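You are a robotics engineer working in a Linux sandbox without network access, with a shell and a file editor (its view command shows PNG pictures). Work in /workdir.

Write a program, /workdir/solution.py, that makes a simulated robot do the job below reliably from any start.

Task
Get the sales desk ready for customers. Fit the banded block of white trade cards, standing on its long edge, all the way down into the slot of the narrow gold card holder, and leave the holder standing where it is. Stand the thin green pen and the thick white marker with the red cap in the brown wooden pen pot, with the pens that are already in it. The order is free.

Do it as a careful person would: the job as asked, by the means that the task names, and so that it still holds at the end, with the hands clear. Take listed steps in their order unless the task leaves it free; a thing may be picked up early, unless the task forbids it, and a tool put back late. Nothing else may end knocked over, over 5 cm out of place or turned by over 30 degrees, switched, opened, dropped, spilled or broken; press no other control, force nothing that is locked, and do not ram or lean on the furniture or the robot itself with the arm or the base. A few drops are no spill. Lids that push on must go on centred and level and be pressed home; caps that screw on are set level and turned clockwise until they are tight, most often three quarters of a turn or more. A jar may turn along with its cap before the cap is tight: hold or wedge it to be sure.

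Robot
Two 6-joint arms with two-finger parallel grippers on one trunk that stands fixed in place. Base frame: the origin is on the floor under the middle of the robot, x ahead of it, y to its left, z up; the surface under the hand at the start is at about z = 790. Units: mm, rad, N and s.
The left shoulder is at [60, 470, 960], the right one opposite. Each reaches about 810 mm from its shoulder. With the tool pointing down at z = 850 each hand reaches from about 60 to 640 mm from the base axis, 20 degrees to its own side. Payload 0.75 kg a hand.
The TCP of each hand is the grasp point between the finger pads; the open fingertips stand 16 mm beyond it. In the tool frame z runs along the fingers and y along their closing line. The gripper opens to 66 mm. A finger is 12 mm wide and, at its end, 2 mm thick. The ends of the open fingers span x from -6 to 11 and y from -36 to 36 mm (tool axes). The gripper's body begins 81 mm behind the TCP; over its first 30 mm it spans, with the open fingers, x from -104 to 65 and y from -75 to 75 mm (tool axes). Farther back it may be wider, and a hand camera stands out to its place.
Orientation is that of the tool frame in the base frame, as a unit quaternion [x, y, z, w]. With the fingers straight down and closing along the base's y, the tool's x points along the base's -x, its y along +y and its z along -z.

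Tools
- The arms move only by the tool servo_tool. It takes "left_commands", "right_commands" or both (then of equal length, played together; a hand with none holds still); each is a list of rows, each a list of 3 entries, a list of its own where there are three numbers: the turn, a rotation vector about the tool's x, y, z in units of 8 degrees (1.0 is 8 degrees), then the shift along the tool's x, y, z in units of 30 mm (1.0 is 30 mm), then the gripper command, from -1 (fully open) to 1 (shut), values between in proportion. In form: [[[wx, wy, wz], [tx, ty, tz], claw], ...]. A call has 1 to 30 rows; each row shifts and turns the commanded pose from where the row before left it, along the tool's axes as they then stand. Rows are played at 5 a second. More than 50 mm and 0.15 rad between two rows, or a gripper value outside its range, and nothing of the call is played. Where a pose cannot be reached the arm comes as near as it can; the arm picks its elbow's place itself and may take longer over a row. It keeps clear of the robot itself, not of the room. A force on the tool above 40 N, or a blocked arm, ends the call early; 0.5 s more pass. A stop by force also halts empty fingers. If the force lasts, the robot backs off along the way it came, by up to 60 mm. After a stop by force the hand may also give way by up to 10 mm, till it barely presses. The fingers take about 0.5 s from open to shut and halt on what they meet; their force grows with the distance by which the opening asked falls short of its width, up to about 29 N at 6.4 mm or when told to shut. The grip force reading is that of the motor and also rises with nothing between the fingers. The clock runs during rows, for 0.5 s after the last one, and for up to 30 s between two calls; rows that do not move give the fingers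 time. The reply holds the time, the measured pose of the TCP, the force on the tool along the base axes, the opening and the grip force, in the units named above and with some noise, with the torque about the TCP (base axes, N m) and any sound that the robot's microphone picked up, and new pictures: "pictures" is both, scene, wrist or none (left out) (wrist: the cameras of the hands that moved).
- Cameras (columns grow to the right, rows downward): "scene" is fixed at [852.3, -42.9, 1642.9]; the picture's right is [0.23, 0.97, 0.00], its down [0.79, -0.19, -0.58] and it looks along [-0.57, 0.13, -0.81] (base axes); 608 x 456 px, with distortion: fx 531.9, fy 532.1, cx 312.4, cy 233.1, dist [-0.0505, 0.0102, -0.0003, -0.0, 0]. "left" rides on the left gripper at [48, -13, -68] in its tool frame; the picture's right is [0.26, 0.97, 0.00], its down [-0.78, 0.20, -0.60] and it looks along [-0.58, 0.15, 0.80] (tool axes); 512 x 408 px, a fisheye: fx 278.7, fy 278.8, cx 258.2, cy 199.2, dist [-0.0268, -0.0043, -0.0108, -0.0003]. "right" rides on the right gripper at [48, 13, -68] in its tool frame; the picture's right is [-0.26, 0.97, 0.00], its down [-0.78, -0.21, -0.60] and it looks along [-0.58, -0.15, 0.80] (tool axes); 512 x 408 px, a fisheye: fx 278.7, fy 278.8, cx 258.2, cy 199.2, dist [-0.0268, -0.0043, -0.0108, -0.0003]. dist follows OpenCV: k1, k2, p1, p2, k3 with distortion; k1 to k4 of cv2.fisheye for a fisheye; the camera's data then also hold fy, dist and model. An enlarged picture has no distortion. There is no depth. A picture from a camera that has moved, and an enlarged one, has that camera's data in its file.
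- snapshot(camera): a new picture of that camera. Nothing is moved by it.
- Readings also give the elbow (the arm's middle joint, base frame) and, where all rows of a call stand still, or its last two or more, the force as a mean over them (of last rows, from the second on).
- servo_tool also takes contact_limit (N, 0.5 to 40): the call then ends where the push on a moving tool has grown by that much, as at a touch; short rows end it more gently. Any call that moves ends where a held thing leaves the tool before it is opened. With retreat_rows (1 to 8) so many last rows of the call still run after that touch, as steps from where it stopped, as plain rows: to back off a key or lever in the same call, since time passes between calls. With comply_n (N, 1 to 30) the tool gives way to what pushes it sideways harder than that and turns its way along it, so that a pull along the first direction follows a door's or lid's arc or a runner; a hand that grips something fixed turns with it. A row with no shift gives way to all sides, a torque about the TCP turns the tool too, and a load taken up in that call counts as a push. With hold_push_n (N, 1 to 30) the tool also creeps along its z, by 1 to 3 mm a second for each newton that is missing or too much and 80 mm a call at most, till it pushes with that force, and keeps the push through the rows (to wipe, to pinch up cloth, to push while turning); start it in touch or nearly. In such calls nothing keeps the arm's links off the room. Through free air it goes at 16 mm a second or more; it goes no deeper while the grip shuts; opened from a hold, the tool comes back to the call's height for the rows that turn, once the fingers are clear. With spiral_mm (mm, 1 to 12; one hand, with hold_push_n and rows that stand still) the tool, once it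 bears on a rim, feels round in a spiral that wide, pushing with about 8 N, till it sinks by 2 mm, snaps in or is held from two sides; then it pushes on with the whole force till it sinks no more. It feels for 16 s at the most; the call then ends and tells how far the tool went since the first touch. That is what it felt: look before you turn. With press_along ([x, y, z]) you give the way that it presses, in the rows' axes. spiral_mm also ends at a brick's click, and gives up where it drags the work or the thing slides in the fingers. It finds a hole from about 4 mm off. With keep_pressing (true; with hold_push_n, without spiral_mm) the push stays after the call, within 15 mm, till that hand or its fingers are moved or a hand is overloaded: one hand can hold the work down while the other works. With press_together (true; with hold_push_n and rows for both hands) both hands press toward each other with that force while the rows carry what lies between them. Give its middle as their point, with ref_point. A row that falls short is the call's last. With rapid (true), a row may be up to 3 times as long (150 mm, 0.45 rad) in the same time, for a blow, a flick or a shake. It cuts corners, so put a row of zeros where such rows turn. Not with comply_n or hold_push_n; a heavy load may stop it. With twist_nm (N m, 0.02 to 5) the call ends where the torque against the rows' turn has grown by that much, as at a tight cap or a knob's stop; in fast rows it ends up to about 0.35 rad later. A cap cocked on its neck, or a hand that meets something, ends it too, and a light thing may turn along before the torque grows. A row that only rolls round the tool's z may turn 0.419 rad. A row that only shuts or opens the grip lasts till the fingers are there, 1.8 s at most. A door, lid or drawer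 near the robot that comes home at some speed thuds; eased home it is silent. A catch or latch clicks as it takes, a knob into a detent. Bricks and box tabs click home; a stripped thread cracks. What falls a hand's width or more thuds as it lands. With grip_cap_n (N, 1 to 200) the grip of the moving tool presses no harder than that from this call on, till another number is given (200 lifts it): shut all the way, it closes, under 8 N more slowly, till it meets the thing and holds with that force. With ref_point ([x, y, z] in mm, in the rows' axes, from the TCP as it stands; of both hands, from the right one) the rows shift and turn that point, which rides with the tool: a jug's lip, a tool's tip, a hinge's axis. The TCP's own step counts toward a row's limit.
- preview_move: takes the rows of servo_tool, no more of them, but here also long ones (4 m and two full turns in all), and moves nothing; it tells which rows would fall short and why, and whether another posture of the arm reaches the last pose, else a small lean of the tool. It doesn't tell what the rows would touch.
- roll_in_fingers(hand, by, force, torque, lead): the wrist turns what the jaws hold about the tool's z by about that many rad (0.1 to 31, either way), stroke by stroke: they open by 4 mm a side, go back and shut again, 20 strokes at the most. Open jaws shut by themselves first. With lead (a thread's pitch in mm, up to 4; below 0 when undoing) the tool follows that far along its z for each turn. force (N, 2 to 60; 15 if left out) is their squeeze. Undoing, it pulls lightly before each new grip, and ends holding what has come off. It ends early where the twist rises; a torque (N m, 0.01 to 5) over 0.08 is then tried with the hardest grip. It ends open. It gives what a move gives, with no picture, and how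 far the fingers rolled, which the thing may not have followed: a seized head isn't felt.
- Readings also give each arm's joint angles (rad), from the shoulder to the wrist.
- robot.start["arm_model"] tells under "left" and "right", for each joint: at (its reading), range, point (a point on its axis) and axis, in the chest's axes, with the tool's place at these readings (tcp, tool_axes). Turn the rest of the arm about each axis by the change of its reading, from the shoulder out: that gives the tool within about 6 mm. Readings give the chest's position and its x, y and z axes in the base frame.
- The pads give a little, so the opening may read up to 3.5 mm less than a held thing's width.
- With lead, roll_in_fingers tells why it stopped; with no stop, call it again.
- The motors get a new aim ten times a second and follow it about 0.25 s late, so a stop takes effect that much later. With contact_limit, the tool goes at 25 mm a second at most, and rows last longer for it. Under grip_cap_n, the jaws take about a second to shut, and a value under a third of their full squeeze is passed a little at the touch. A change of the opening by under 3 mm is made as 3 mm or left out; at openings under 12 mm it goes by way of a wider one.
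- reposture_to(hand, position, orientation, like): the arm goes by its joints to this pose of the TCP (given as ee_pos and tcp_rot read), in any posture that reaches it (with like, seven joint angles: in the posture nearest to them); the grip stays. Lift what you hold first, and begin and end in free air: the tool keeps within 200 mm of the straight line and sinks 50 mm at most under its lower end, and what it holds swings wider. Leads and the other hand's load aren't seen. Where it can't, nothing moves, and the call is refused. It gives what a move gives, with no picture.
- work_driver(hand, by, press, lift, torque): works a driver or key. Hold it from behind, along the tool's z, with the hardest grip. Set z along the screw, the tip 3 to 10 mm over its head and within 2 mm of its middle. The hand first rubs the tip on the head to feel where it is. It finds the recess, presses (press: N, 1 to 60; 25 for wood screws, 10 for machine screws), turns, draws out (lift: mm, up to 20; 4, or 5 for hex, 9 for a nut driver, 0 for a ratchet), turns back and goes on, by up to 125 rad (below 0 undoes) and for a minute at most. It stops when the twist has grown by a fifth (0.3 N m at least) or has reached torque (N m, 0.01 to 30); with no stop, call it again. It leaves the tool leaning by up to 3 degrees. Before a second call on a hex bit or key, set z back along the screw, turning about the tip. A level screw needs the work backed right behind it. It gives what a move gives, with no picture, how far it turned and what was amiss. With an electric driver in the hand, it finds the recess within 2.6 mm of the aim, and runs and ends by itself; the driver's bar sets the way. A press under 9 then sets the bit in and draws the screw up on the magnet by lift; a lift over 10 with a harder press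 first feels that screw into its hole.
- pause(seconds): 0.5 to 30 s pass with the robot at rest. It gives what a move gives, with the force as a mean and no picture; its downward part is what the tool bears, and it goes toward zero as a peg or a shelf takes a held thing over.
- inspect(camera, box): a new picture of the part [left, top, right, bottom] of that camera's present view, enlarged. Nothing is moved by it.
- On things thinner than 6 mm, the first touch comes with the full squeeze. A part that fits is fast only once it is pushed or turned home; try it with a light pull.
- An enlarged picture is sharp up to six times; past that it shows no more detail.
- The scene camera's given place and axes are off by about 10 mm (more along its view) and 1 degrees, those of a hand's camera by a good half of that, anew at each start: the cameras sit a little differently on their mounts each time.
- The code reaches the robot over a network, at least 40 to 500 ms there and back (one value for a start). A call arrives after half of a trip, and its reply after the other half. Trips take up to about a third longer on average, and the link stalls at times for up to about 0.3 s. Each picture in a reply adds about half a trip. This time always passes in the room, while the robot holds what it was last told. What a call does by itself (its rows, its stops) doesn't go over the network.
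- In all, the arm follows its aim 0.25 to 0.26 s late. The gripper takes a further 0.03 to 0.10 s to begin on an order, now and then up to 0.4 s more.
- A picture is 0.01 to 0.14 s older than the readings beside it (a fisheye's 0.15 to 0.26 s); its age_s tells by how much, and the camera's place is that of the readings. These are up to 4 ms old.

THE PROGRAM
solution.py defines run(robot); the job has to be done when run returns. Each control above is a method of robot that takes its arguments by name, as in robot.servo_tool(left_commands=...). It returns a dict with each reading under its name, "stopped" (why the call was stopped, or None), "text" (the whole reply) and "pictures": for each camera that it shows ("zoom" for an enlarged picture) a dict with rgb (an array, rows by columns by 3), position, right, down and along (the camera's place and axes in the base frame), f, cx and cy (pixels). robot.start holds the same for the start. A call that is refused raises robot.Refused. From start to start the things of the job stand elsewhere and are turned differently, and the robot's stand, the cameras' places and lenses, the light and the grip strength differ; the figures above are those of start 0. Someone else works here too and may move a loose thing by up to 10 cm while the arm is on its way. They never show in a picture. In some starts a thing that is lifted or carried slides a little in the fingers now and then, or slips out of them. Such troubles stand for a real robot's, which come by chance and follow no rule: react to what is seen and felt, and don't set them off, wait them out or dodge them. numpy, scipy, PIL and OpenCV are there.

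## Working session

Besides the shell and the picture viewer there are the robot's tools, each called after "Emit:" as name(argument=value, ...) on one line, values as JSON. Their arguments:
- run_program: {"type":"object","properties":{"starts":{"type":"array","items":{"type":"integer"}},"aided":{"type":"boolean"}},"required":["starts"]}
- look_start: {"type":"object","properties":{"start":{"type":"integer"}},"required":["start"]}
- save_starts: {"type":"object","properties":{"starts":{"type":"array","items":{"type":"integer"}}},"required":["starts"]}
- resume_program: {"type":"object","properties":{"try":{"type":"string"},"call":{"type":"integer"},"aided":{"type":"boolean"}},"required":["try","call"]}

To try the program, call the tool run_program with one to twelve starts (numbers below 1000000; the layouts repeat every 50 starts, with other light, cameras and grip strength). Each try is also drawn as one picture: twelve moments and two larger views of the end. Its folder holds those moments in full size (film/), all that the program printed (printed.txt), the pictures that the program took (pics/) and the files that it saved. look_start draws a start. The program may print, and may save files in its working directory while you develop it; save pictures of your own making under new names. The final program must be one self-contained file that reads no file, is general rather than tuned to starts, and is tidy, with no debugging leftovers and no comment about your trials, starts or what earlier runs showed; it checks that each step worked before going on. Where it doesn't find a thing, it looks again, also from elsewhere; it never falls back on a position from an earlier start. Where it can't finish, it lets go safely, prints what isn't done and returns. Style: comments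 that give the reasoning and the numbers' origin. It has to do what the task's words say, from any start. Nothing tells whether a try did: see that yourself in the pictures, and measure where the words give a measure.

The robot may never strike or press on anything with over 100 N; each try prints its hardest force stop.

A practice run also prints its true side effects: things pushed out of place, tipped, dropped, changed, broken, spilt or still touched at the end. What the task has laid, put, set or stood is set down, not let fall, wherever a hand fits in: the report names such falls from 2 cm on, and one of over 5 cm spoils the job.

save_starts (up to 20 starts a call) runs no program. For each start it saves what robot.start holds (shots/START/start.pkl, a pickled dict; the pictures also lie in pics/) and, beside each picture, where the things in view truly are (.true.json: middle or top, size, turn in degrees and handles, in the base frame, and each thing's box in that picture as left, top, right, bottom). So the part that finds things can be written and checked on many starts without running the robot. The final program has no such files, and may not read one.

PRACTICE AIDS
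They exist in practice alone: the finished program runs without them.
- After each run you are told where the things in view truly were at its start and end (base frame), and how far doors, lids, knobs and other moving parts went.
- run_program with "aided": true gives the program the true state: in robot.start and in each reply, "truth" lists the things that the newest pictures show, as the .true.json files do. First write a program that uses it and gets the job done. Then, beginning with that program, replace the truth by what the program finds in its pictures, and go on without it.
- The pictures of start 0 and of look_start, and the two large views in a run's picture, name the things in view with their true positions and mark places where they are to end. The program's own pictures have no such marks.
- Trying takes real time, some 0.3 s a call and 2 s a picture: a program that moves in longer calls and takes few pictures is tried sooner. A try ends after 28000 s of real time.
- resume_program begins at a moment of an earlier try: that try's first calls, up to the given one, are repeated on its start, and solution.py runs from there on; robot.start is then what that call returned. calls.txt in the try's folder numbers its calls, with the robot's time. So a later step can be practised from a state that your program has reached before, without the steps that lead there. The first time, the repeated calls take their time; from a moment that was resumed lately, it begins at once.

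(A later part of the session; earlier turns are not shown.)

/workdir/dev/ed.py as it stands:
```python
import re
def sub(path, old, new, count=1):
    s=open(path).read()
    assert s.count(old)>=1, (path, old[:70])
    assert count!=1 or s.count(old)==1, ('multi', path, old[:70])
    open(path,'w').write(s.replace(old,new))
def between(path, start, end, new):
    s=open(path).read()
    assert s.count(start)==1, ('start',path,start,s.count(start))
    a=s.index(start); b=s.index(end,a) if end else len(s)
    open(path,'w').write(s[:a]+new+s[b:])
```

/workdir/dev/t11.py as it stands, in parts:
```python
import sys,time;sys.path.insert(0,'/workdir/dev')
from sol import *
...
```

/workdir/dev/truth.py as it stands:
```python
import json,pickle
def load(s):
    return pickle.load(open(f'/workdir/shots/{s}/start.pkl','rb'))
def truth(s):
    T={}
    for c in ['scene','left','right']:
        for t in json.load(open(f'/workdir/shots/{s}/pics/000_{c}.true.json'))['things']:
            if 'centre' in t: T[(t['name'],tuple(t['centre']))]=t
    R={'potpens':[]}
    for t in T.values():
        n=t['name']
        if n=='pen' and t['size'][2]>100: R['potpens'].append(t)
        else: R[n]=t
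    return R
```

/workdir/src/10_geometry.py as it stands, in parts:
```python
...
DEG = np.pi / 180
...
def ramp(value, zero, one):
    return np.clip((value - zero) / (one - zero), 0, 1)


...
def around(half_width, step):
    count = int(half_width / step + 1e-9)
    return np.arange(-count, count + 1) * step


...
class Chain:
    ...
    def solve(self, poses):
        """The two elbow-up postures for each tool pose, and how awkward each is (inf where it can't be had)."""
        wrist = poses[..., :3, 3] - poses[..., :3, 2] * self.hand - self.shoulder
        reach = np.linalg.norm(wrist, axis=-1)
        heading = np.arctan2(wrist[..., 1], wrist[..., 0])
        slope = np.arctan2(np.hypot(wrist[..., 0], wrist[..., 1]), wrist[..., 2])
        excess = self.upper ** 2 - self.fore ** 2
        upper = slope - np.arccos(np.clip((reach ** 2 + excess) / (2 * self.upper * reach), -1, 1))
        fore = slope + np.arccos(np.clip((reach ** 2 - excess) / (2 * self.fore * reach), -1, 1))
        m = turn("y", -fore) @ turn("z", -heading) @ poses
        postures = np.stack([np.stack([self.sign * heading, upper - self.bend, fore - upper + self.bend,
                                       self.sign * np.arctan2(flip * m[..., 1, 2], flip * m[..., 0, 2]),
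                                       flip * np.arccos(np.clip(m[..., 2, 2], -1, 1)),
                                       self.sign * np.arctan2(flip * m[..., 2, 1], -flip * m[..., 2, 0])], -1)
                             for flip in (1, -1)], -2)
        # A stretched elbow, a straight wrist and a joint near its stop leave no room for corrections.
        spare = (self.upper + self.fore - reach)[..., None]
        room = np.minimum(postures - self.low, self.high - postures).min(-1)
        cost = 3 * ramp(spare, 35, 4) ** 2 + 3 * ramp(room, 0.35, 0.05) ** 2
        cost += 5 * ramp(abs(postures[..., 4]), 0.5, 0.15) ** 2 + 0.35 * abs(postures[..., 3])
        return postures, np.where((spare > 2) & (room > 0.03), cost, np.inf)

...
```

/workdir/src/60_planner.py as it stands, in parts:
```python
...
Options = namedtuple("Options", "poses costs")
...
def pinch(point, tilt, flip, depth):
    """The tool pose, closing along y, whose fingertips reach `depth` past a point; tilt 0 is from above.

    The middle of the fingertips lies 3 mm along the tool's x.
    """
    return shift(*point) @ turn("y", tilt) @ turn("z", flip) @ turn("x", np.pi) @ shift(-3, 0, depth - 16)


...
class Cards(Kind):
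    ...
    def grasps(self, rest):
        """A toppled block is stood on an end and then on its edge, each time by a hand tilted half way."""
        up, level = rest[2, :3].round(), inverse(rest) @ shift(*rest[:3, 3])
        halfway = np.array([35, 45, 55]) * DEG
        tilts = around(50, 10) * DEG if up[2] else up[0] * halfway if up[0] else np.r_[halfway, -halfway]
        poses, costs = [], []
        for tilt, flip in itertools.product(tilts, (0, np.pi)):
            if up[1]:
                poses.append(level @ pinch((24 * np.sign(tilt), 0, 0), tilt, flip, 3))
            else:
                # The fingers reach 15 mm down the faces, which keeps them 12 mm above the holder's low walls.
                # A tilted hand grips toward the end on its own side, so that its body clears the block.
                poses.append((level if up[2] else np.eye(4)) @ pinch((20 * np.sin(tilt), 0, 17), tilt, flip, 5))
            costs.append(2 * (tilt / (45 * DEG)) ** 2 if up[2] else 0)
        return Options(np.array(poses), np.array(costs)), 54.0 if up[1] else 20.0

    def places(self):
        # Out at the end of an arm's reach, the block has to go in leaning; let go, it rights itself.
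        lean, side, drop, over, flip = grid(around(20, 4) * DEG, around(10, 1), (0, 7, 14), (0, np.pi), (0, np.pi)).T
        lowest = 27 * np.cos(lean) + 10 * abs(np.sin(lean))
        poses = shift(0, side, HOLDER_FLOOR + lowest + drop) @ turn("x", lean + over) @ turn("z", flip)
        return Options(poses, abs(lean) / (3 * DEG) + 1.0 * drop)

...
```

```bash
cd /workdir; cat > /tmp/e1.py <<'E'
import sys;sys.path.insert(0,'/workdir/dev')
from ed import *
p='/workdir/src/10_geometry.py'
sub(p,'''cost = 3 * ramp(spare, 35, 4) ** 2 + 3 * ramp(room, 0.35, 0.05) ** 2''','''cost = 3 * ramp(spare, 35, 4) ** 2 + 8 * ramp(spare, 12, 2) ** 2 + 3 * ramp(room, 0.35, 0.05) ** 2''')
p='/workdir/src/60_planner.py'
sub(p,'''around(50, 10) * DEG if up[2]''','''around(60, 10) * DEG if up[2]''')
sub(p,'''pinch((20 * np.sin(tilt), 0, 17), tilt, flip, 5))''','''pinch((32 * np.sin(tilt), 0, 17), tilt, flip, 5))''')
sub(p,'''return Options(poses, abs(lean) / (3 * DEG) + 1.0 * drop)''','''return Options(poses, abs(lean) / (3 * DEG) + 0.7 * drop)''')
E
python3 /tmp/e1.py; dev/build.sh dev; export OMP_NUM_THREADS=1; (timeout 500 python3 dev/t11.py 0 15 v > /tmp/a.txt &); timeout 500 python3 dev/t11.py 15 30 v > /tmp/b.txt; sleep 5; cat /tmp/a.txt /tmp/b.txt | grep cards | cut -c1-230
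```

```text
0 cards 9.5 | l 0.9 tilt20 hd-46 xz-0.3 q[-5. 66. 16.] | HOME l 8.5 tilt23 hd-30 xz-0.3 q[-12.  45.  62.] az-90 r3 z31 1s
1 cards 15.9 | r 0.0 tilt0 hd-7 xz0.0 q[ -0.  67. 140.] | relay r 15.9 tilt0 hd30 xz0.0 q[ -0.  79. 109.] at [410. -60.] || l 0.4 tilt20 hd-60 xz-0.3 q[ 2. 61. -4.] | l 8.5 tilt23 hd-47 xz-0.3 q[ 1. 39. 29.] az-90 r3 z31 2s
2 cards 11.7 | r 1.8 tilt40 hd132 xz-0.6 q[  36.   92. -119.] | HOME r 9.9 tilt41 hd9 xz-0.6 q[-34.  53.  37.] az-90 r3 z31 1s
3 cards 15.9 | r 2.8 tilt50 hd116 xz-0.8 q[  55.   67. -107.] | HOME r 13.1 tilt52 hd59 xz-0.7 q[ 26.  28. -13.] az-90 r4 z32 1s
4 cards 9.0 | r 0.4 tilt20 hd63 xz-0.3 q[  6.  46. -15.] | HOME r 8.6 tilt23 hd93 xz-0.3 q[ 22.  74. -41.] az-90 r3 z31 1s
5 cards 8.8 | r 0.1 tilt10 hd39 xz-0.2 q[ 1. 73. -5.] | HOME r 8.7 tilt13 hd168 xz-0.2 q[ 10.  94. -87.] az-90 r3 z31 1s
6 cards 9.6 | l 0.5 tilt20 hd-94 xz-0.3 q[ 17.  62. -54.] | HOME l 9.1 tilt23 hd-4 xz-0.3 q[-18.  73.  83.] az-90 r3 z31 1s
7 cards 8.0 | r 0.0 tilt0 hd151 xz0.0 q[  0.  66. -13.] | HOME r 8.0 tilt12 hd-15 xz0.0 q[-12.  79.  -5.] az-90 r3 z31 1s
8 cards 9.7 | r 0.4 tilt20 hd45 xz-0.3 q[-1. 43.  2.] | HOME r 9.3 tilt23 hd37 xz-0.3 q[ -6.  67. -15.] az-90 r3 z31 1s
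9 cards 14.5 | l 5.9 tilt22 hd-1 xz-0.3 q[-18.  75.  84.] | HOME l 8.6 tilt23 hd8 xz-0.3 q[-18.  61.  19.] az-90 r3 z31 1s
10 cards 9.9 | r 0.5 tilt20 hd-63 xz0.3 q[-18.  76. -58.] | HOME r 9.4 tilt23 hd-27 xz0.3 q[ -23.   89. -120.] az-90 r3 z31 1s
11 cards 28.0 | r 1.9 tilt40 hd108 xz-0.6 q[  44.   68. -101.] | HOME r 26.1 tilt44 hd82 xz-0.6 q[ 40.  69. -96.] az-90 r10 z46 2s
12 cards 9.4 | r 0.5 tilt20 hd100 xz-0.3 q[ 19.  67. -70.] | HOME r 8.9 tilt23 hd77 xz-0.3 q[ 17.  72. -81.] az-90 r3 z31 1s
13 cards 11.0 | r 2.0 tilt30 hd-28 xz-0.5 q[-30.  83.  87.] | HOME r 8.9 tilt32 hd48 xz-0.5 q[-2. 46. 27.] az-90 r3 z31 1s
14 cards 10.1 | r 1.1 tilt30 hd-4 xz-0.5 q[-30.  52.  67.] | HOME r 9.0 tilt32 hd67 xz-0.5 q[ 11.  51. -44.] az-90 r3 z31 1s
15 cards 16.1 | r 0.0 tilt0 hd-125 xz0.0 q[  -0.   80. -111.] | relay r 16.1 tilt0 hd15 xz0.0 q[ -0.  79. 124.] at [410. -60.] || l 0.5 tilt20 hd-75 xz0.3 q[  8.  62. 156.] | l 8.7 tilt23 hd-23 xz0.3 q[  -7.   51. -131.] az-90 r3 
16 cards 8.7 | l 0.6 tilt10 hd-72 xz-0.2 q[  3.  77. -16.] | HOME l 8.1 tilt16 hd145 xz-0.2 q[   2.  100. -121.] az-90 r3 z31 1s
17 cards 16.1 | r 0.1 tilt10 hd35 xz-0.2 q[-1. 69.  7.] | relay r 16.0 tilt10 hd-60 xz-0.2 q[ -9.  86. 114.] at [410. -60.] || l 0.4 tilt20 hd-60 xz-0.3 q[ 2. 61. -4.] | l 8.6 tilt23 hd-18 xz-0.3 q[-12.  65.  -1.] az-90 r3 z31 2s
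18 cards 10.1 | r 1.1 tilt30 hd79 xz-0.5 q[ 34.  45. -74.] | HOME r 9.0 tilt32 hd29 xz-0.5 q[-10.  49.  -5.] az-90 r3 z31 1s
19 cards 8.3 | r 0.1 tilt10 hd25 xz-0.2 q[-5. 48. 23.] | HOME r 8.2 tilt16 hd-15 xz-0.2 q[-15.  80.  24.] az-90 r3 z31 1s
20 cards 10.4 | r 0.9 tilt30 hd39 xz-0.5 q[-5. 51.  9.] | HOME r 9.4 tilt32 hd69 xz-0.5 q[ 19.  33. -56.] az-90 r3 z31 1s
21 cards 16.7 | r 0.5 tilt20 hd-10 xz0.3 q[ -16.   61. -130.] | relay r 16.2 tilt20 hd75 xz0.3 q[ 10.  65. 150.] at [460.  30.] || l 0.8 tilt10 hd-105 xz0.2 q[  9.  82. 118.] | l 8.3 tilt16 hd47 xz0.2 q[ -16.   83. -141.] az-90 r3
22 cards 8.0 | r 0.0 tilt0 hd10 xz0.0 q[ -0.  82. 118.] | HOME r 8.0 tilt12 hd116 xz0.0 q[12. 74. 16.] az-90 r3 z31 1s
23 cards 11.6 | r 1.4 tilt30 hd38 xz-0.5 q[-14.  30.  25.] | HOME r 10.2 tilt31 hd-20 xz-0.5 q[-31.  88.  79.] az-90 r3 z31 1s
24 cards 9.0 | r 0.5 tilt20 hd-100 xz-0.3 q[-12.  90. 144.] | HOME r 8.6 tilt23 hd23 xz-0.3 q[-17.  63.  16.] az-90 r3 z31 1s
25 cards 8.0 | r 0.0 tilt0 hd-13 xz0.0 q[ -0.  60. 137.] | HOME r 8.0 tilt12 hd83 xz0.0 q[   6.   73. -121.] az-90 r3 z31 1s
26 cards 17.0 | r 1.0 tilt30 hd-0 xz0.5 q[ -22.   53. -133.] | relay r 16.0 tilt30 hd-0 xz0.5 q[ -28.   70. -112.] at [460.  30.] || l 0.4 tilt10 hd-0 xz0.2 q[  -8.   79. -128.] | l 8.2 tilt16 hd-38 xz0.2 q[  2.  62. 123.] az-90 r
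27 cards 7.9 | r 0.0 tilt0 hd121 xz0.0 q[ 0. 63.  2.] | HOME r 7.9 tilt12 hd36 xz0.0 q[-2. 74. 99.] az-90 r3 z31 1s
28 cards 11.7 | r 1.1 tilt30 hd-47 xz-0.5 q[-31.  76. 102.] | HOME r 10.7 tilt31 hd-22 xz-0.5 q[-31.  88.  75.] az-90 r3 z31 1s
29 cards 10.5 | l 1.4 tilt30 hd-108 xz-0.5 q[ 26.  67. -62.] | HOME l 9.1 tilt32 hd18 xz-0.5 q[-34.  67.  69.] az-90 r3 z31 1s
```

```bash
cd /workdir; export OMP_NUM_THREADS=1; timeout 150 python3 dev/fake.py 0 2>&1 | tail -20; tail -30 /tmp/fk/dev.txt | cut -c1-160
```

```text
[87 0s] #46 cards/left True q 0.84/0.94/0.64 mv 8,11 sg 62.3 sh 0.84 n 53 res 80 f246 at [409.   8. 817.] yaw -138
[87 0s] PLAN cards 9.5 l 1.7 p[412.  10. 845.] tilt0 hd-58 q[ 0. 90. 94.] | HOME l 7.8 p[426.  73. 849.] tilt10 hd-95 q[ 8. 73. 41.]
[90 0s] #47 cards/left False q 0.05/-0.41/1.00 mv 32,3 
[92 0s] #48 cards/left None q 0.65/-0.12/0.94 mv 1,1 
[93 0s] #49 cards/left None q 0.60/-0.15/0.94 mv 2,-1 
[94 0s] #50 cards/left None q 0.57/-0.11/0.96 mv 1,-1 
[95 0s] #51 cards/left None q 0.53/-0.32/0.98 mv 1,1 
[95 0s] hunt failed cards left
[96 0s] #52 cards/left None q 0.62/0.86/0.99 mv 2,-2 sg 61.3 sh 0.25 n 22
[97 0s] #53 cards/left None q 0.67/-0.15/0.93 mv 7,0 
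[98 0s] #54 cards/left None q 0.63/-0.13/0.98 mv 10,-1 
[99 0s] #55 cards/left None q 0.63/-0.15/0.94 mv 7,0 
[99 0s] hunt failed cards left
[105 0s] #56 cards/scene True q 0.72/0.39/1.00 mv 1,-2 sg 61.7 sh 0.56 n 123 res 4 f318 at [415. -95. 817.] yaw 133
[105 0s] PLAN cards 9.9 l 0.9 p[403. -81. 845.] tilt30 hd-48 q[-8. 48. 17.] | HOME l 8.9 p[404.  75. 849.] tilt31 hd-18 q[-27.  43.  74.]
[110 0s] #57 cards/left False q 0.10/0.02/0.78 mv 43,-22 
[112 0s] #58 cards/left None q 0.79/-0.13/0.72 mv 1,-1 
[113 0s] #59 cards/left None q 0.71/-0.14/0.79 mv 4,3 
[114 0s] #60 cards/left None q 0.85/-0.15/0.67 mv 1,1 
[115 0s] #61 cards/left None q 0.49/-0.05/0.96 mv 10,5 
[115 0s] hunt failed cards left
[116 0s] #62 cards/left None q 0.82/-0.13/0.67 mv 1,1 
[117 0s] #63 cards/left True q 0.85/0.96/0.63 mv 7,10 sg 62.1 sh 0.87 n 55 res 56 f366 at [408.  11. 817.] yaw -138
[117 0s] PLAN cards 9.1 l 1.3 p[406.   9. 845.] tilt0 hd-58 q[  0.  89. -85.] | HOME l 7.8 p[426.  75. 849.] tilt10 hd-95 q[ 8. 73. 41.]
[120 0s] #64 cards/left False q -0.08/-0.61/0.99 mv 33,12 
[122 0s] #65 cards/left None q 0.65/-0.11/0.93 mv 1,-1 
[123 0s] #66 cards/left None q 0.60/-0.20/0.95 mv 0,-1 
[124 0s] #67 cards/left None q 0.63/-0.15/0.93 mv 9,-0 
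[125 0s] #68 cards/left None q 0.57/-0.15/0.95 mv 4,3 
[125 0s] hunt failed cards left
```

```bash
cd /workdir; grep -h "PLAN cards\|LET GO cards\|IS_HOME cards" runs/008_start{1,3,0,2}/dev.txt runs/006_start0/dev.txt | cut -c1-200; diff dev/src_008/60_planner.py src/60_planner.py | head -150
```

```text
[69 113s] PLAN cards 19.6 l 4.3 p[267.  32. 862.] tilt36 hd-100 q[ 43.  38. -58.] | relay l 15.3 p[424. 217. 838.] tilt55 hd-15 q[ 60. -29. 142.]
[76 180s] PLAN cards 16.4 r 0.1 p[ 406. -148.  844.] tilt10 hd-96 q[ -6.  80. -36.] | relay r 16.3 p[452. -38. 844.] tilt10 hd105 q[  9.  80. 119.]
[102 258s] LET GO cards False
[102 258s] IS_HOME cards False [-85.9 136.6  27.3]
[102 258s] PLAN cards 9.0 l 0.6 p[448. -24. 845.] tilt20 hd-75 q[  9.  66. -28.] | HOME l 8.4 p[401. 135. 849.] tilt23 hd-45 q[ 0. 40. 30.]
[137 316s] LET GO cards [ 0.2 -2.9 31.9]
[145 323s] IS_HOME cards True [-0.5  2.5 29.4]
[354 726s] IS_HOME cards True [-0.7  2.5 29.1]
[58 122s] PLAN cards 15.9 r 2.8 p[409. -43. 843.] tilt50 hd116 q[  55.   67. -106.] | HOME r 13.1 p[553.  58. 847.] tilt51 hd55 q[17. 30. -6.]
[92 179s] LET GO cards [ 0.3 -2.9 33.1]
[100 187s] IS_HOME cards True [-2.7  5.3 30.7]
[282 535s] IS_HOME cards True [ 1.6  9.4 29.5]
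[57 144s] PLAN cards 9.5 l 1.0 p[389. -78. 845.] tilt20 hd-45 q[-6. 66. 16.] | HOME l 8.5 p[390.  86. 849.] tilt23 hd-28 q[-14.  45.  64.]
[91 218s] LET GO cards [ 0.3 -4.8 33.5]
[99 226s] IS_HOME cards True [ 5.9 -1.2 36. ]
[346 755s] IS_HOME cards True [ 5.9 -1.2 35.9]
[469 1072s] IS_HOME cards True [ 5.  -1.9 34.4]
[51 135s] PLAN cards 8.4 l 0.7 p[389. -78. 845.] tilt20 hd-45 q[-6. 67. 16.] | HOME l 7.4 p[390.  84. 852.] tilt22 hd-21 q[-15.  50.  64.]
6a7
> FOREARM_BALLS = grid((60, 130, 200), [0], [0], [50])
9c10,11
< Obstacle = namedtuple("Obstacle", "pose half rounding ring")
---
> # A loose one may be nudged aside if there is no other way.
> Obstacle = namedtuple("Obstacle", "pose half rounding ring loose", defaults=(0, 0, False))
19,23c21
<     return Obstacle(pose @ shift(*(low + high) / 2), (high - low) / 2, 0, 0)
< 
< 
< def rod_obstacle(a, b, radius):
<     return Obstacle(along((a + b) / 2, b - a), np.array([np.linalg.norm(b - a) / 2, 0, 0]), radius, 0)
---
>     return Obstacle(pose @ shift(*(low + high) / 2), (high - low) / 2)
28,29c26,31
<     x, y, z = direction
<     return planar(*point[:2], np.arctan2(y, x)) @ shift(z=point[2]) @ turn("y", -np.arctan2(z, np.hypot(x, y)))
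---
>     x, y, z = direction.T
>     return shift(*point.T) @ turn("z", np.arctan2(y, x)) @ turn("y", -np.arctan2(z, np.hypot(x, y)))
> 
> 
> def rod_obstacle(a, b, radius, loose=False):
>     return Obstacle(along((a + b) / 2, b - a), np.array([np.linalg.norm(b - a) / 2, 0, 0]), radius, 0, loose)
39c41
<         for pose, half, rounding, ring in obstacles:
---
>         for pose, half, rounding, ring, loose in obstacles:
48c50,53
<             gaps[near] = np.minimum(gaps[near], distance - rounding - balls[near[1], 3])
---
>             distance -= rounding + balls[near[1], 3]
>             if loose:
>                 distance = 1.1 + 2 * np.logaddexp(0, (distance - 1.1) / 2)  # as tight as may be, but never shut
>             gaps[near] = np.minimum(gaps[near], distance)
98c103,105
<     worst = np.zeros(len(tools))
---
>     # The elbow is up, so the forearm lies no lower than the line from the wrist to the shoulder.
>     wrists = apply(tools, [0, 0, -chain.hand])
>     worst = tightness(clearance(along(wrists, chain.shoulder - wrists), FOREARM_BALLS, obstacles))
152c159
<         tilts = around(50, 10) * DEG if up[2] else up[0] * halfway if up[0] else np.r_[halfway, -halfway]
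---
>         tilts = around(60, 10) * DEG if up[2] else up[0] * halfway if up[0] else np.r_[halfway, -halfway]
160c167
<                 poses.append((level if up[2] else np.eye(4)) @ pinch((20 * np.sin(tilt), 0, 17), tilt, flip, 5))
---
>                 poses.append((level if up[2] else np.eye(4)) @ pinch((32 * np.sin(tilt), 0, 17), tilt, flip, 5))
169c176
<         return Options(poses, abs(lean) / (3 * DEG) + 1.0 * drop)
---
>         return Options(poses, abs(lean) / (3 * DEG) + 0.7 * drop)
174c181
<         return (abs(ends - [0, 0, HOLDER_FLOOR + 27]) < [62, 15, 9]).all() and abs(pose[2, 2]) > 0.9
---
>         return (abs(ends - [0, 0, HOLDER_FLOOR + 27]) < [62, 15, 13]).all() and abs(pose[2, 2]) > 0.9
214a222
> ANY_TILT = (0, 8, -8, 16, -16, 30, -30, 50, -50)
216c224
< DEAD_END_COST = 30.0  # for a stop from which one more move doesn't get the thing home
---
> DEAD_END_COST = 60.0  # for a stop from which one more move doesn't get the thing home: the last choice
274,275c282,286
<     def stop(self, side, grasp, width):
<         """The best move to a station, in the first way of resting that this grasp allows."""
---
>     def stop(self, side, grasp, width, tilts=(0,)):
>         """The best move to a station, in the first way of resting that this grasp allows.
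> 
>         A thing that has turned in the fingers may have to come down tilted, with one end first.
>         """
279c290,298
<         return self.best(side, self.known_stations[index], grasp, PICK_HEIGHT, width + PICK_ROOM)
---
>         poses, costs = self.known_stations[index]
>         for tilt in tilts:
>             tipped = twist([*grasp[:3, 1] * tilt * DEG, 0, 0, 0])
>             lift = -apply(self.kind.rests[index] @ tipped, SHAPES[self.kind.name].corners)[:, 2].min()
>             options = Options(shift(z=lift * bool(tilt)) @ poses @ tipped, costs + abs(tilt))
>             move = self.best(side, options, grasp, PICK_HEIGHT, width + PICK_ROOM)
>             if np.isfinite(move.cost):
>                 break
>         return move
281c300
<     def onward(self, side, grasp, width, relay=True):
---
>     def onward(self, side, grasp, width, tilts):
284c303
<         stop = self.stop(side, grasp, width) if relay and homing.cost > RELAY_COST else homing
---
>         stop = self.stop(side, grasp, width, tilts) if tilts and homing.cost > RELAY_COST else homing
289,290d307
<         if not len(self.places.costs):
<             raise Setback(f"there is no room in the {self.kind.home}")
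308c325
<                     put, last = self.onward(move.side, grasp, width, relay)
---
>                     put, last = self.onward(move.side, grasp, width, (0,) * relay)
```

Emit:
run_program(starts=[11,2,21,26,9,5], aided=true)

```text
start 11: the program ran to its end; ended at 1027 s after 793 calls; force stops 0; side effects: pen pot tipped; pot pen tipped; pot pen tipped; pot pen tipped; pot pen tipped; pen pot was pushed out of place; picture: runs/009_start11/film.png
truly, at the start (base frame, mm): banded trade cards middle [468.0, -111.0, 817.0], turned -72.0 degrees; card holder middle [612.0, -82.0, 817.0], turned 104.0 degrees; pen middle [457.0, 125.0, 795.0], turned -124.0 degrees; marker pen middle [537.0, -365.0, 799.0], turned -119.0 degrees; pen middle [638.0, 240.0, 871.0], turned -157.0 degrees; pen middle [673.0, 226.0, 871.0], turned -67.0 degrees; pen middle [652.0, 274.0, 871.0], turned 113.0 degrees; pen pot middle [663.0, 250.0, 847.0], turned 90.0 degrees; pen middle [687.0, 260.0, 871.0], turned 23.0 degrees; monitor middle [780.0, -200.0, 995.0], turned -90.0 degrees; desk cash drawer middle [515.0, -22.0, 651.0], slid to 0.0 (shut 0.0, open 304.0); monitor power switch middle [725.0, -280.0, 807.0], turned to -7.0 degrees (shut -7.0, open 7.0)
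truly, at the end (base frame, mm): banded trade cards middle [545.0, 26.0, 817.0], turned -135.0 degrees; card holder middle [627.0, -75.0, 817.0], turned 101.0 degrees; pen middle [457.0, 125.0, 795.0], turned -124.0 degrees; pen pot top [645.0, 296.0, 834.0], turned 2.0 degrees; marker pen middle [630.0, 369.0, 805.0], turned -87.0 degrees; monitor middle [780.0, -200.0, 995.0], turned -90.0 degrees; monitor power switch middle [725.0, -280.0, 807.0], turned to -7.0 degrees (shut -7.0, open 7.0); pen pot middle [644.0, 347.0, 834.0], turned 2.0 degrees; desk keyboard tray middle [537.0, -481.0, 662.0], slid to 0.0 (shut 0.0, open 240.0); pen middle [641.0, 374.0, 801.0], turned -177.0 degrees; pen middle [651.0, 376.0, 801.0], turned -179.0 degrees; pen middle [660.0, 376.0, 805.0], turned 2.0 degrees; pen middle [667.0, 388.0, 812.0], turned -158.0 degrees
truly, parts that move: desk cash drawer slides from 0 (shut) to 304 (open) mm: 0 at the start, 0 to 0 on the way, 0 at the end; monitor power switch turns from -7 (shut) to 7 (open) degrees: -7 at the start, -7 to -7 on the way, -7 at the end; desk keyboard tray slides from 0 (shut) to 240 (open) mm: 0 at the start, 0 to 0 on the way, 0 at the end; side cabinet top drawer slides from 0 (shut) to 360 (open) mm: 0 at the start, 0 to 0 on the way, 0 at the end
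Setback: the fingers have lost the cards.
Setback: the right hand is held up on its way down.
Setback: the right hand is held up on its way down.
Setback: the right hand is held up on its way down.
Setback: the right hand is held up on its way down.
Setback: the left hand is held up on its way down.
Setback: the left arm was stopped: stopped in row 5 (left hand): the held thing left the tool; the commanded pose is now the measured one.
Setback: can't find the pot.
Setback: can't find the pot.
Setback: can't find the pot.
Setback: can't find the pot.
Setback: can't find the pot.
Setback: can't find the pot.
EXCEPTION  box=corners)["pictures"]["zoom"])
                                ~~~~~~~~~^^^^^^^^^^^^^^^^^^^^^^^^^^^^^^^^^^^^^^^
  File "solution.py", line 889, in call
    reply = getattr(self.robot, name)(**arguments)
  File "solution.py", line 1935, in f
    if _STATE['n'] > 1500 or time.time() - _T0 > 3000: raise _Stop()
                                                       ^^^^^^^^^^^^^
<run_path>._Stop

start 2: the program ran to its end; ended at 462 s after 314 calls; force stops 0; side effects: none; picture: runs/009_start2/film.png
truly, at the start (base frame, mm): banded trade cards middle [475.0, -193.0, 817.0], turned 132.0 degrees; card holder middle [573.0, -12.0, 817.0], turned -157.0 degrees; pen middle [567.0, 101.0, 795.0], turned -159.0 degrees; marker pen middle [582.0, -394.0, 799.0], turned 19.0 degrees; pen middle [638.0, 240.0, 871.0], turned -157.0 degrees; pen middle [652.0, 274.0, 871.0], turned 113.0 degrees; pen middle [673.0, 226.0, 871.0], turned -67.0 degrees; pen pot middle [663.0, 250.0, 847.0], turned 90.0 degrees; pen middle [687.0, 260.0, 871.0], turned 23.0 degrees; desk cash drawer middle [515.0, -22.0, 651.0], slid to 0.0 (shut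 0.0, open 304.0)
truly, at the end (base frame, mm): banded trade cards middle [571.0, -15.0, 820.0], turned 22.0 degrees; card holder middle [573.0, -12.0, 817.0], turned -157.0 degrees; pen middle [647.0, 232.0, 862.0], turned -67.0 degrees; pen pot top [663.0, 250.0, 796.0], turned 90.0 degrees; marker pen middle [691.0, 242.0, 863.0], turned -9.0 degrees; pen middle [652.0, 275.0, 871.0], turned 114.0 degrees; pen middle [661.0, 225.0, 869.0], turned -156.0 degrees; pen middle [670.0, 232.0, 868.0], turned -39.0 degrees; pen pot middle [663.0, 250.0, 847.0], turned 90.0 degrees; pen middle [687.0, 259.0, 871.0], turned 23.0 degrees
truly, parts that move: desk cash drawer slides from 0 (shut) to 304 (open) mm: 0 at the start, 0 to 0 on the way, 0 at the end; monitor power switch turns from -7 (shut) to 7 (open) degrees: -7 at the start, -7 to -7 on the way, -7 at the end; desk keyboard tray slides from 0 (shut) to 240 (open) mm: 0 at the start, 0 to 0 on the way, 0 at the end; side cabinet top drawer slides from 0 (shut) to 360 (open) mm: 0 at the start, 0 to 0 on the way, 0 at the end
Setback: the left hand is held up on its way down.
Setback: the left hand is held up on its way down.
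The cards: in the holder.
The marker: in the pot.
The pen: in the pot.

start 21: the program ran to its end; ended at 557 s after 362 calls; force stops 0; side effects: none; picture: runs/009_start21/film.png
truly, at the start (base frame, mm): banded trade cards middle [580.0, -190.0, 817.0], turned -10.0 degrees; card holder middle [518.0, 159.0, 817.0], turned -3.0 degrees; pen middle [417.0, 255.0, 795.0], turned -131.0 degrees; marker pen middle [537.0, -108.0, 799.0], turned -173.0 degrees; printer power switch middle [685.0, -850.0, 970.0], turned to -7.0 degrees (shut -7.0, open 7.0); pen middle [638.0, 290.0, 871.0], turned -157.0 degrees; pen middle [652.0, 324.0, 871.0], turned 113.0 degrees; pen middle [673.0, 276.0, 871.0], turned -67.0 degrees; pen pot middle [663.0, 300.0, 847.0], turned 90.0 degrees; pen middle [687.0, 310.0, 871.0], turned 23.0 degrees
truly, at the end (base frame, mm): banded trade cards middle [517.0, 162.0, 820.0], turned 177.0 degrees; card holder middle [518.0, 159.0, 817.0], turned -3.0 degrees; pen middle [663.0, 304.0, 855.0], turned -28.0 degrees; pen pot top [663.0, 300.0, 796.0], turned 90.0 degrees; marker pen middle [670.0, 323.0, 863.0], turned -35.0 degrees; pen middle [639.0, 289.0, 871.0], turned -157.0 degrees; pen middle [651.0, 324.0, 871.0], turned 112.0 degrees; pen middle [663.0, 279.0, 867.0], turned -57.0 degrees; pen pot middle [663.0, 300.0, 847.0], turned 90.0 degrees; pen middle [687.0, 309.0, 871.0], turned 23.0 degrees
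truly, parts that move: printer power switch turns from -7 (shut) to 7 (open) degrees: -7 at the start, -7 to -7 on the way, -7 at the end; desk cash drawer slides from 0 (shut) to 304 (open) mm: 0 at the start, 0 to 0 on the way, 0 at the end; monitor power switch turns from -7 (shut) to 7 (open) degrees: -7 at the start, -7 to -7 on the way, -7 at the end; desk keyboard tray slides from 0 (shut) to 240 (open) mm: 0 at the start, 0 to 0 on the way, 0 at the end; side cabinet top drawer slides from 0 (shut) to 360 (open) mm: 0 at the start, 0 to 0 on the way, 0 at the end
Setback: the left arm was stopped: stopped in row 7 (left hand): the held thing left the tool; the commanded pose is now the measured one.
The pen: let go in the pot, but not seen there or anywhere else.
The cards: in the holder.
The marker: in the pot.
The pen: in the pot.

start 26: the program ran to its end; ended at 388 s after 286 calls; force stops 0; side effects: none; picture: runs/009_start26/film.png
truly, at the start (base frame, mm): banded trade cards middle [615.0, -140.0, 817.0], turned 0.0 degrees; card holder middle [546.0, 150.0, 817.0], turned -88.0 degrees; pen middle [460.0, 149.0, 795.0], turned -122.0 degrees; marker pen middle [532.0, -287.0, 799.0], turned -43.0 degrees; pen middle [638.0, 240.0, 871.0], turned -157.0 degrees; pen middle [652.0, 274.0, 871.0], turned 113.0 degrees; pen middle [673.0, 226.0, 871.0], turned -67.0 degrees; printer power switch middle [685.0, -900.0, 970.0], turned to -7.0 degrees (shut -7.0, open 7.0); pen pot middle [663.0, 250.0, 847.0], turned 90.0 degrees; pen middle [687.0, 260.0, 871.0], turned 23.0 degrees; desk cash drawer middle [515.0, -22.0, 651.0], slid to 0.0 (shut 0.0, open 304.0)
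truly, at the end (base frame, mm): banded trade cards middle [551.0, 150.0, 820.0], turned 92.0 degrees; card holder middle [546.0, 150.0, 817.0], turned -88.0 degrees; pen middle [691.0, 238.0, 867.0], turned -20.0 degrees; pen pot top [663.0, 250.0, 796.0], turned 90.0 degrees; marker pen middle [672.0, 276.0, 863.0], turned -36.0 degrees; pen middle [649.0, 279.0, 871.0], turned 160.0 degrees; pen middle [638.0, 239.0, 871.0], turned -157.0 degrees; pen middle [667.0, 240.0, 865.0], turned -56.0 degrees; pen pot middle [663.0, 250.0, 847.0], turned 90.0 degrees; pen middle [687.0, 259.0, 871.0], turned 23.0 degrees
truly, parts that move: printer power switch turns from -7 (shut) to 7 (open) degrees: -7 at the start, -7 to -7 on the way, -7 at the end; desk cash drawer slides from 0 (shut) to 304 (open) mm: 0 at the start, 0 to 0 on the way, 0 at the end; side cabinet top drawer slides from 0 (shut) to 360 (open) mm: 0 at the start, 0 to 0 on the way, 0 at the end; monitor power switch turns from -7 (shut) to 7 (open) degrees: -7 at the start, -7 to -7 on the way, -7 at the end; desk keyboard tray slides from 0 (shut) to 240 (open) mm: 0 at the start, 0 to 0 on the way, 0 at the end
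The cards: in the holder.
The marker: in the pot.
The pen: in the pot.

start 9: the program ran to its end; ended at 374 s after 270 calls; force stops 0; side effects: none; picture: runs/009_start9/film.png
truly, at the start (base frame, mm): banded trade cards middle [487.0, 0.0, 817.0], turned 25.0 degrees; card holder middle [566.0, 177.0, 817.0], turned -22.0 degrees; pen middle [428.0, 275.0, 795.0], turned -34.0 degrees; marker pen middle [595.0, -315.0, 799.0], turned 158.0 degrees; pen middle [638.0, 290.0, 871.0], turned -157.0 degrees; pen middle [652.0, 324.0, 871.0], turned 113.0 degrees; pen middle [673.0, 276.0, 871.0], turned -67.0 degrees; pen pot middle [662.0, 300.0, 847.0], turned 90.0 degrees; pen middle [686.0, 310.0, 871.0], turned 23.0 degrees
truly, at the end (base frame, mm): banded trade cards middle [569.0, 180.0, 820.0], turned -22.0 degrees; card holder middle [566.0, 177.0, 817.0], turned -22.0 degrees; pen middle [663.0, 307.0, 854.0], turned -33.0 degrees; pen pot top [662.0, 300.0, 796.0], turned 90.0 degrees; marker pen middle [671.0, 322.0, 863.0], turned -25.0 degrees; pen middle [638.0, 290.0, 871.0], turned -157.0 degrees; pen middle [651.0, 325.0, 871.0], turned 112.0 degrees; pen middle [662.0, 279.0, 867.0], turned -48.0 degrees; pen pot middle [662.0, 300.0, 847.0], turned 90.0 degrees; pen middle [687.0, 309.0, 871.0], turned 23.0 degrees
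truly, parts that move: desk cash drawer slides from 0 (shut) to 304 (open) mm: 0 at the start, 0 to 0 on the way, 0 at the end; monitor power switch turns from -7 (shut) to 7 (open) degrees: -7 at the start, -7 to -7 on the way, -7 at the end; side cabinet top drawer slides from 0 (shut) to 360 (open) mm: 0 at the start, 0 to 0 on the way, 0 at the end; desk keyboard tray slides from 0 (shut) to 240 (open) mm: 0 at the start, 0 to 0 on the way, 0 at the end
The pen: let go in the pot, but not seen there or anywhere else.
The cards: in the holder.
The marker: in the pot.
The pen: in the pot.

start 5: the program ran to its end; ended at 546 s after 360 calls; force stops 0; side effects: none; picture: runs/009_start5/film.png
truly, at the start (base frame, mm): banded trade cards middle [552.0, -134.0, 817.0], turned -141.0 degrees; card holder middle [420.0, -89.0, 817.0], turned 130.0 degrees; pen middle [546.0, 45.0, 795.0], turned 107.0 degrees; pen pot top [663.0, 200.0, 796.0], turned 90.0 degrees; marker pen middle [543.0, -294.0, 799.0], turned -78.0 degrees; pen middle [638.0, 190.0, 871.0], turned -157.0 degrees; pen middle [652.0, 224.0, 871.0], turned 113.0 degrees; pen middle [673.0, 176.0, 871.0], turned -67.0 degrees; pen pot middle [663.0, 200.0, 847.0], turned 90.0 degrees; pen middle [687.0, 210.0, 871.0], turned 23.0 degrees
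truly, at the end (base frame, mm): banded trade cards middle [422.0, -88.0, 820.0], turned -51.0 degrees; card holder middle [420.0, -89.0, 817.0], turned 130.0 degrees; pen middle [662.0, 204.0, 856.0], turned 143.0 degrees; pen pot top [662.0, 199.0, 796.0], turned 90.0 degrees; marker pen middle [670.0, 224.0, 863.0], turned -34.0 degrees; pen middle [652.0, 231.0, 871.0], turned 125.0 degrees; pen middle [639.0, 188.0, 871.0], turned -157.0 degrees; pen middle [658.0, 187.0, 864.0], turned -27.0 degrees; pen pot middle [662.0, 199.0, 847.0], turned 90.0 degrees
truly, parts that move: desk cash drawer slides from 0 (shut) to 304 (open) mm: 0 at the start, 0 to 0 on the way, 0 at the end; monitor power switch turns from -7 (shut) to 7 (open) degrees: -7 at the start, -7 to -7 on the way, -7 at the end; desk keyboard tray slides from 0 (shut) to 240 (open) mm: 0 at the start, 0 to 0 on the way, 0 at the end; side cabinet top drawer slides from 0 (shut) to 360 (open) mm: 0 at the start, 0 to 0 on the way, 0 at the end
The cards: in the holder.
The marker: in the pot.
The pen: in the pot.
```

```bash
cd /workdir; grep -v "hidden\|#[0-9]* " runs/009_start11/dev.txt | cut -c1-200 | head -90
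```

```text
[11 18s] MONITOR [ 790. -220.] [  5.9 -19.7]
[27 50s] MONITOR [ 780. -220.] [  6.2 -43.1]
[47 96s] MONITOR [ 780. -190.] [ -0.8 -24.3]
[47 96s] PREPARED spots 114 
   left off [-1.1  1.7 -0.2  1.   0.1  1. ] mount [ 50.2  -9.8 -81.8] 
   right off [ 0.9 -0.5  0.6 -0.4  1.5 -2.4] mount [ 50.   15.  -64.8]
[52 96s] PLAN cards 29.6 l 4.6 p[463. -48. 842.] tilt60 hd-71 q[  88.   22. -101.] | HOME l 25.0 p[614. -15. 860.] tilt61 hd-69 q[ 51.  40. -76.]
[58 119s] grip left 44 -> 43.9
[61 124s] lowered left [ 0.7 -0.1  0.7] 0.2deg F [2.2, -1.9, 4.7] misses 0.8/-2 0.6/-3 0.7/1
[63 126s] grip left 0 -> 0.0
[63] PRINT Setback: the fingers have lost the cards.
[65 130s] grip left 22 -> 22.0
[79 142s] hunt failed cards scene
[84 142s] hunt failed cards left
[89 142s] hunt failed cards right
[90 142s] PLAN cards 34.6 r 0.4 p[ 511. -120.  807.] tilt45 hd106 q[49. 68. 77.] | relay r 34.2 p[506.  54. 870.] tilt45 hd60 q[ 17.  34. -23.]
[93 184s] PLAN cards 32.2 r 0.3 p[ 504. -129.  807.] tilt45 hd106 q[50. 67. 75.] | relay r 31.8 p[510.  -7. 870.] tilt45 hd90 q[ 44.  56. -73.]
[102 200s] lowered right [-0.7  0.3 -1. ] 0.2deg F [-17.2, -8.0, 6.4] misses 0.5/1 1.6/1 0.8/-1
[104 202s] grip right 0 -> 53.3
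[116 223s] lowered right [0.2 0.7 1.5] 0.3deg F [-14.1, -7.6, 3.9] misses 1.0/-3 0.9/-1 0.8/0 0.6/1 0.8/2 0.7/2
[120 230s] LET GO cards False
[120 230s] IS_HOME cards False [98.9 71.4 44.9]
[125 231s] PLAN cards 24.4 r 0.4 p[483.   1. 857.] tilt55 hd-1 q[-61.  56. -87.] | HOME r 24.0 p[ 608. -100.  862.] tilt40 hd77 q[ 34.  65. -93.]
[132 251s] grip right 44 -> 43.9
[135 256s] lowered right [ 1.8 -0.1  1.2] 0.4deg F [1.1, 3.0, 4.1] misses 1.3/-2 1.3/-1 1.1/2 1.3/3 1.8/1
[137 258s] grip right 0 -> 19.1
[147 274s] lowered right [ 1.9  0.2 -1.1] 0.5deg F [34.2, 15.8, -1.8] misses 1.0/-3 1.2/-2 1.9/-1
[155] PRINT Setback: the right hand is held up on its way down.
[157 287s] ONWARD True r 25.7 p[ 610. -100.  861.] tilt40 hd79 q[ 34.  67. -93.]
[165 298s] lowered right [ 0.3 -0.3 -1. ] 0.4deg F [31.5, 14.5, -0.8] misses 1.2/2 0.9/-1 3.3/9 1.8/9 2.5/-8 0.8/0 0.9/-1
[174] PRINT Setback: the right hand is held up on its way down.
[176 313s] ONWARD True r 25.9 p[ 610. -100.  861.] tilt40 hd79 q[ 35.  67. -93.]
[186 326s] lowered right [-0.3  0.5  0.2] 0.4deg F [4.3, 1.3, 6.1] misses 0.5/-1 1.0/-4 1.0/-3 3.3/8 2.4/9 2.2/-8 1.5/-3 1.4/-3 0.8/-1 0.7/0
[195] PRINT Setback: the right hand is held up on its way down.
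[197 342s] ONWARD True r 25.3 p[ 617. -100.  862.] tilt41 hd77 q[ 35.  66. -92.]
[206 352s] lowered right [-0.  -0.  -4.3] 0.5deg F [8.0, 4.1, 4.0] misses 1.0/0 1.0/-0 1.3/-2 4.2/8 2.6/7 2.6/-7 1.3/-3 0.7/-1 1.0/-4
[214] PRINT Setback: the right hand is held up on its way down.
[222 379s] grip right 44 -> 44.3
[224 383s] LET GO cards False
[241 410s] POTPENS 9-30 108-117 183-219 294-297 doubt 3.6585845947265625
[241 410s] PLAN marker 22.4 r 0.0 p[ 560. -308.  807.] tilt0 hd62 q[  0.  71. -44.] | relay r 22.4 p[458. -90. 806.] tilt0 hd-120 q[  -0.   76. -106.]
[247 429s] grip right 41 -> 41.0
[249 432s] lowered right [ 1.6  1.3 -0.2] 0.4deg F [2.5, 0.8, 5.9] misses 0.4/-3 0.6/1 0.8/2 4.2/11 1.7/-4 1.7/3 1.5/7 2.2/6 1.2/-4 0.6/-1 1.6/-2 2.0/-0
[251 434s] grip right 0 -> 15.8
[257 442s] ONWARD False r 22.4 p[457. -89. 806.] tilt7 hd-30 q[  -7.   73. -102.]
[266 460s] lowered right [0.9 0.4 0.9] 0.4deg F [2.2, 2.7, 5.1] misses 0.6/-2 0.6/0 1.2/-0 0.8/1 1.0/1
[268 462s] grip right 41 -> 41.8
[270 466s] LET GO marker False
[270 466s] IS_HOME marker False [-143.8 -374.9    8.8]
[276 467s] POTPENS 9-30 108-117 183-219 294-297 doubt 3.6568336486816406
[276 467s] PLAN marker 15.4 l 2.6 p[454. -87. 803.] tilt45 hd-30 q[ -38.   35. -125.] | HOME l 12.8 p[661. 284. 933.] tilt45 hd-22 q[ 5. 53. -5.]
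[284 492s] grip left 41 -> 41.0
[288 498s] lowered left [0.8 0.2 1.4] 0.2deg F [-9.0, 16.5, 7.5] misses 1.4/-1 0.8/-0 0.9/-4 1.1/-2 0.8/0 0.8/1
[290 500s] grip left 0 -> 15.8
[301 521s] lowered left [ 0.1  0.3 -1.1] 0.3deg F [26.0, -5.7, 5.3] misses 0.5/2 2.4/-2 0.6/-2 0.7/-1
[306] PRINT Setback: the left hand is held up on its way down.
[308 530s] ONWARD True l 13.7 p[661. 284. 932.] tilt45 hd-23 q[ 6. 52. -5.]
[318 545s] lowered left [-0.1 -1.4  1.3] 0.3deg F [24.9, -6.8, 4.7] misses 3.4/7 2.3/5 1.7/-5 1.5/-4 0.8/2 0.8/-2 1.1/-2 1.4/1
[326 556s] STOPPED servo_tool stopped in row 5 (left hand): the held thing left the tool; the commanded pose is now the measured one
[326] PRINT Setback: the left arm was stopped: stopped in row 5 (left hand): the held thing left the tool; the commanded pose is now the measured one.
[328 559s] grip left 22 -> 22.0
[335 559s] hunt failed pot scene
[335 559s] hunt failed pot scene
[338 559s] hunt failed pen scene
[338 559s] hunt failed pen scene
[348 574s] hunt failed pot scene
[353 574s] hunt failed pot left
[358 574s] hunt failed pot right
[358 574s] hunt failed pot scene
[358 574s] hunt failed pot left
[358 574s] hunt failed pot right
[365 585s] hunt failed pot left
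[365 585s] hunt failed pot left
[372 591s] hunt failed pot left
[372 591s] hunt failed pot left
[376 599s] hunt failed pot left
[376 599s] hunt failed pot left
[379 604s] hunt failed pot left
[379 604s] hunt failed pot left
[388 615s] hunt failed pot right
[388 615s] hunt failed pot right
[391 621s] hunt failed pot right
[391 621s] hunt failed pot right
[397 625s] hunt failed pot right
[397 625s] hunt failed pot right
[400 630s] hunt failed pot right
[400 630s] hunt failed pot right
[400] PRINT Setback: can't find the pot.
[410 640s] hunt failed pot scene
[415 640s] hunt failed pot left
```

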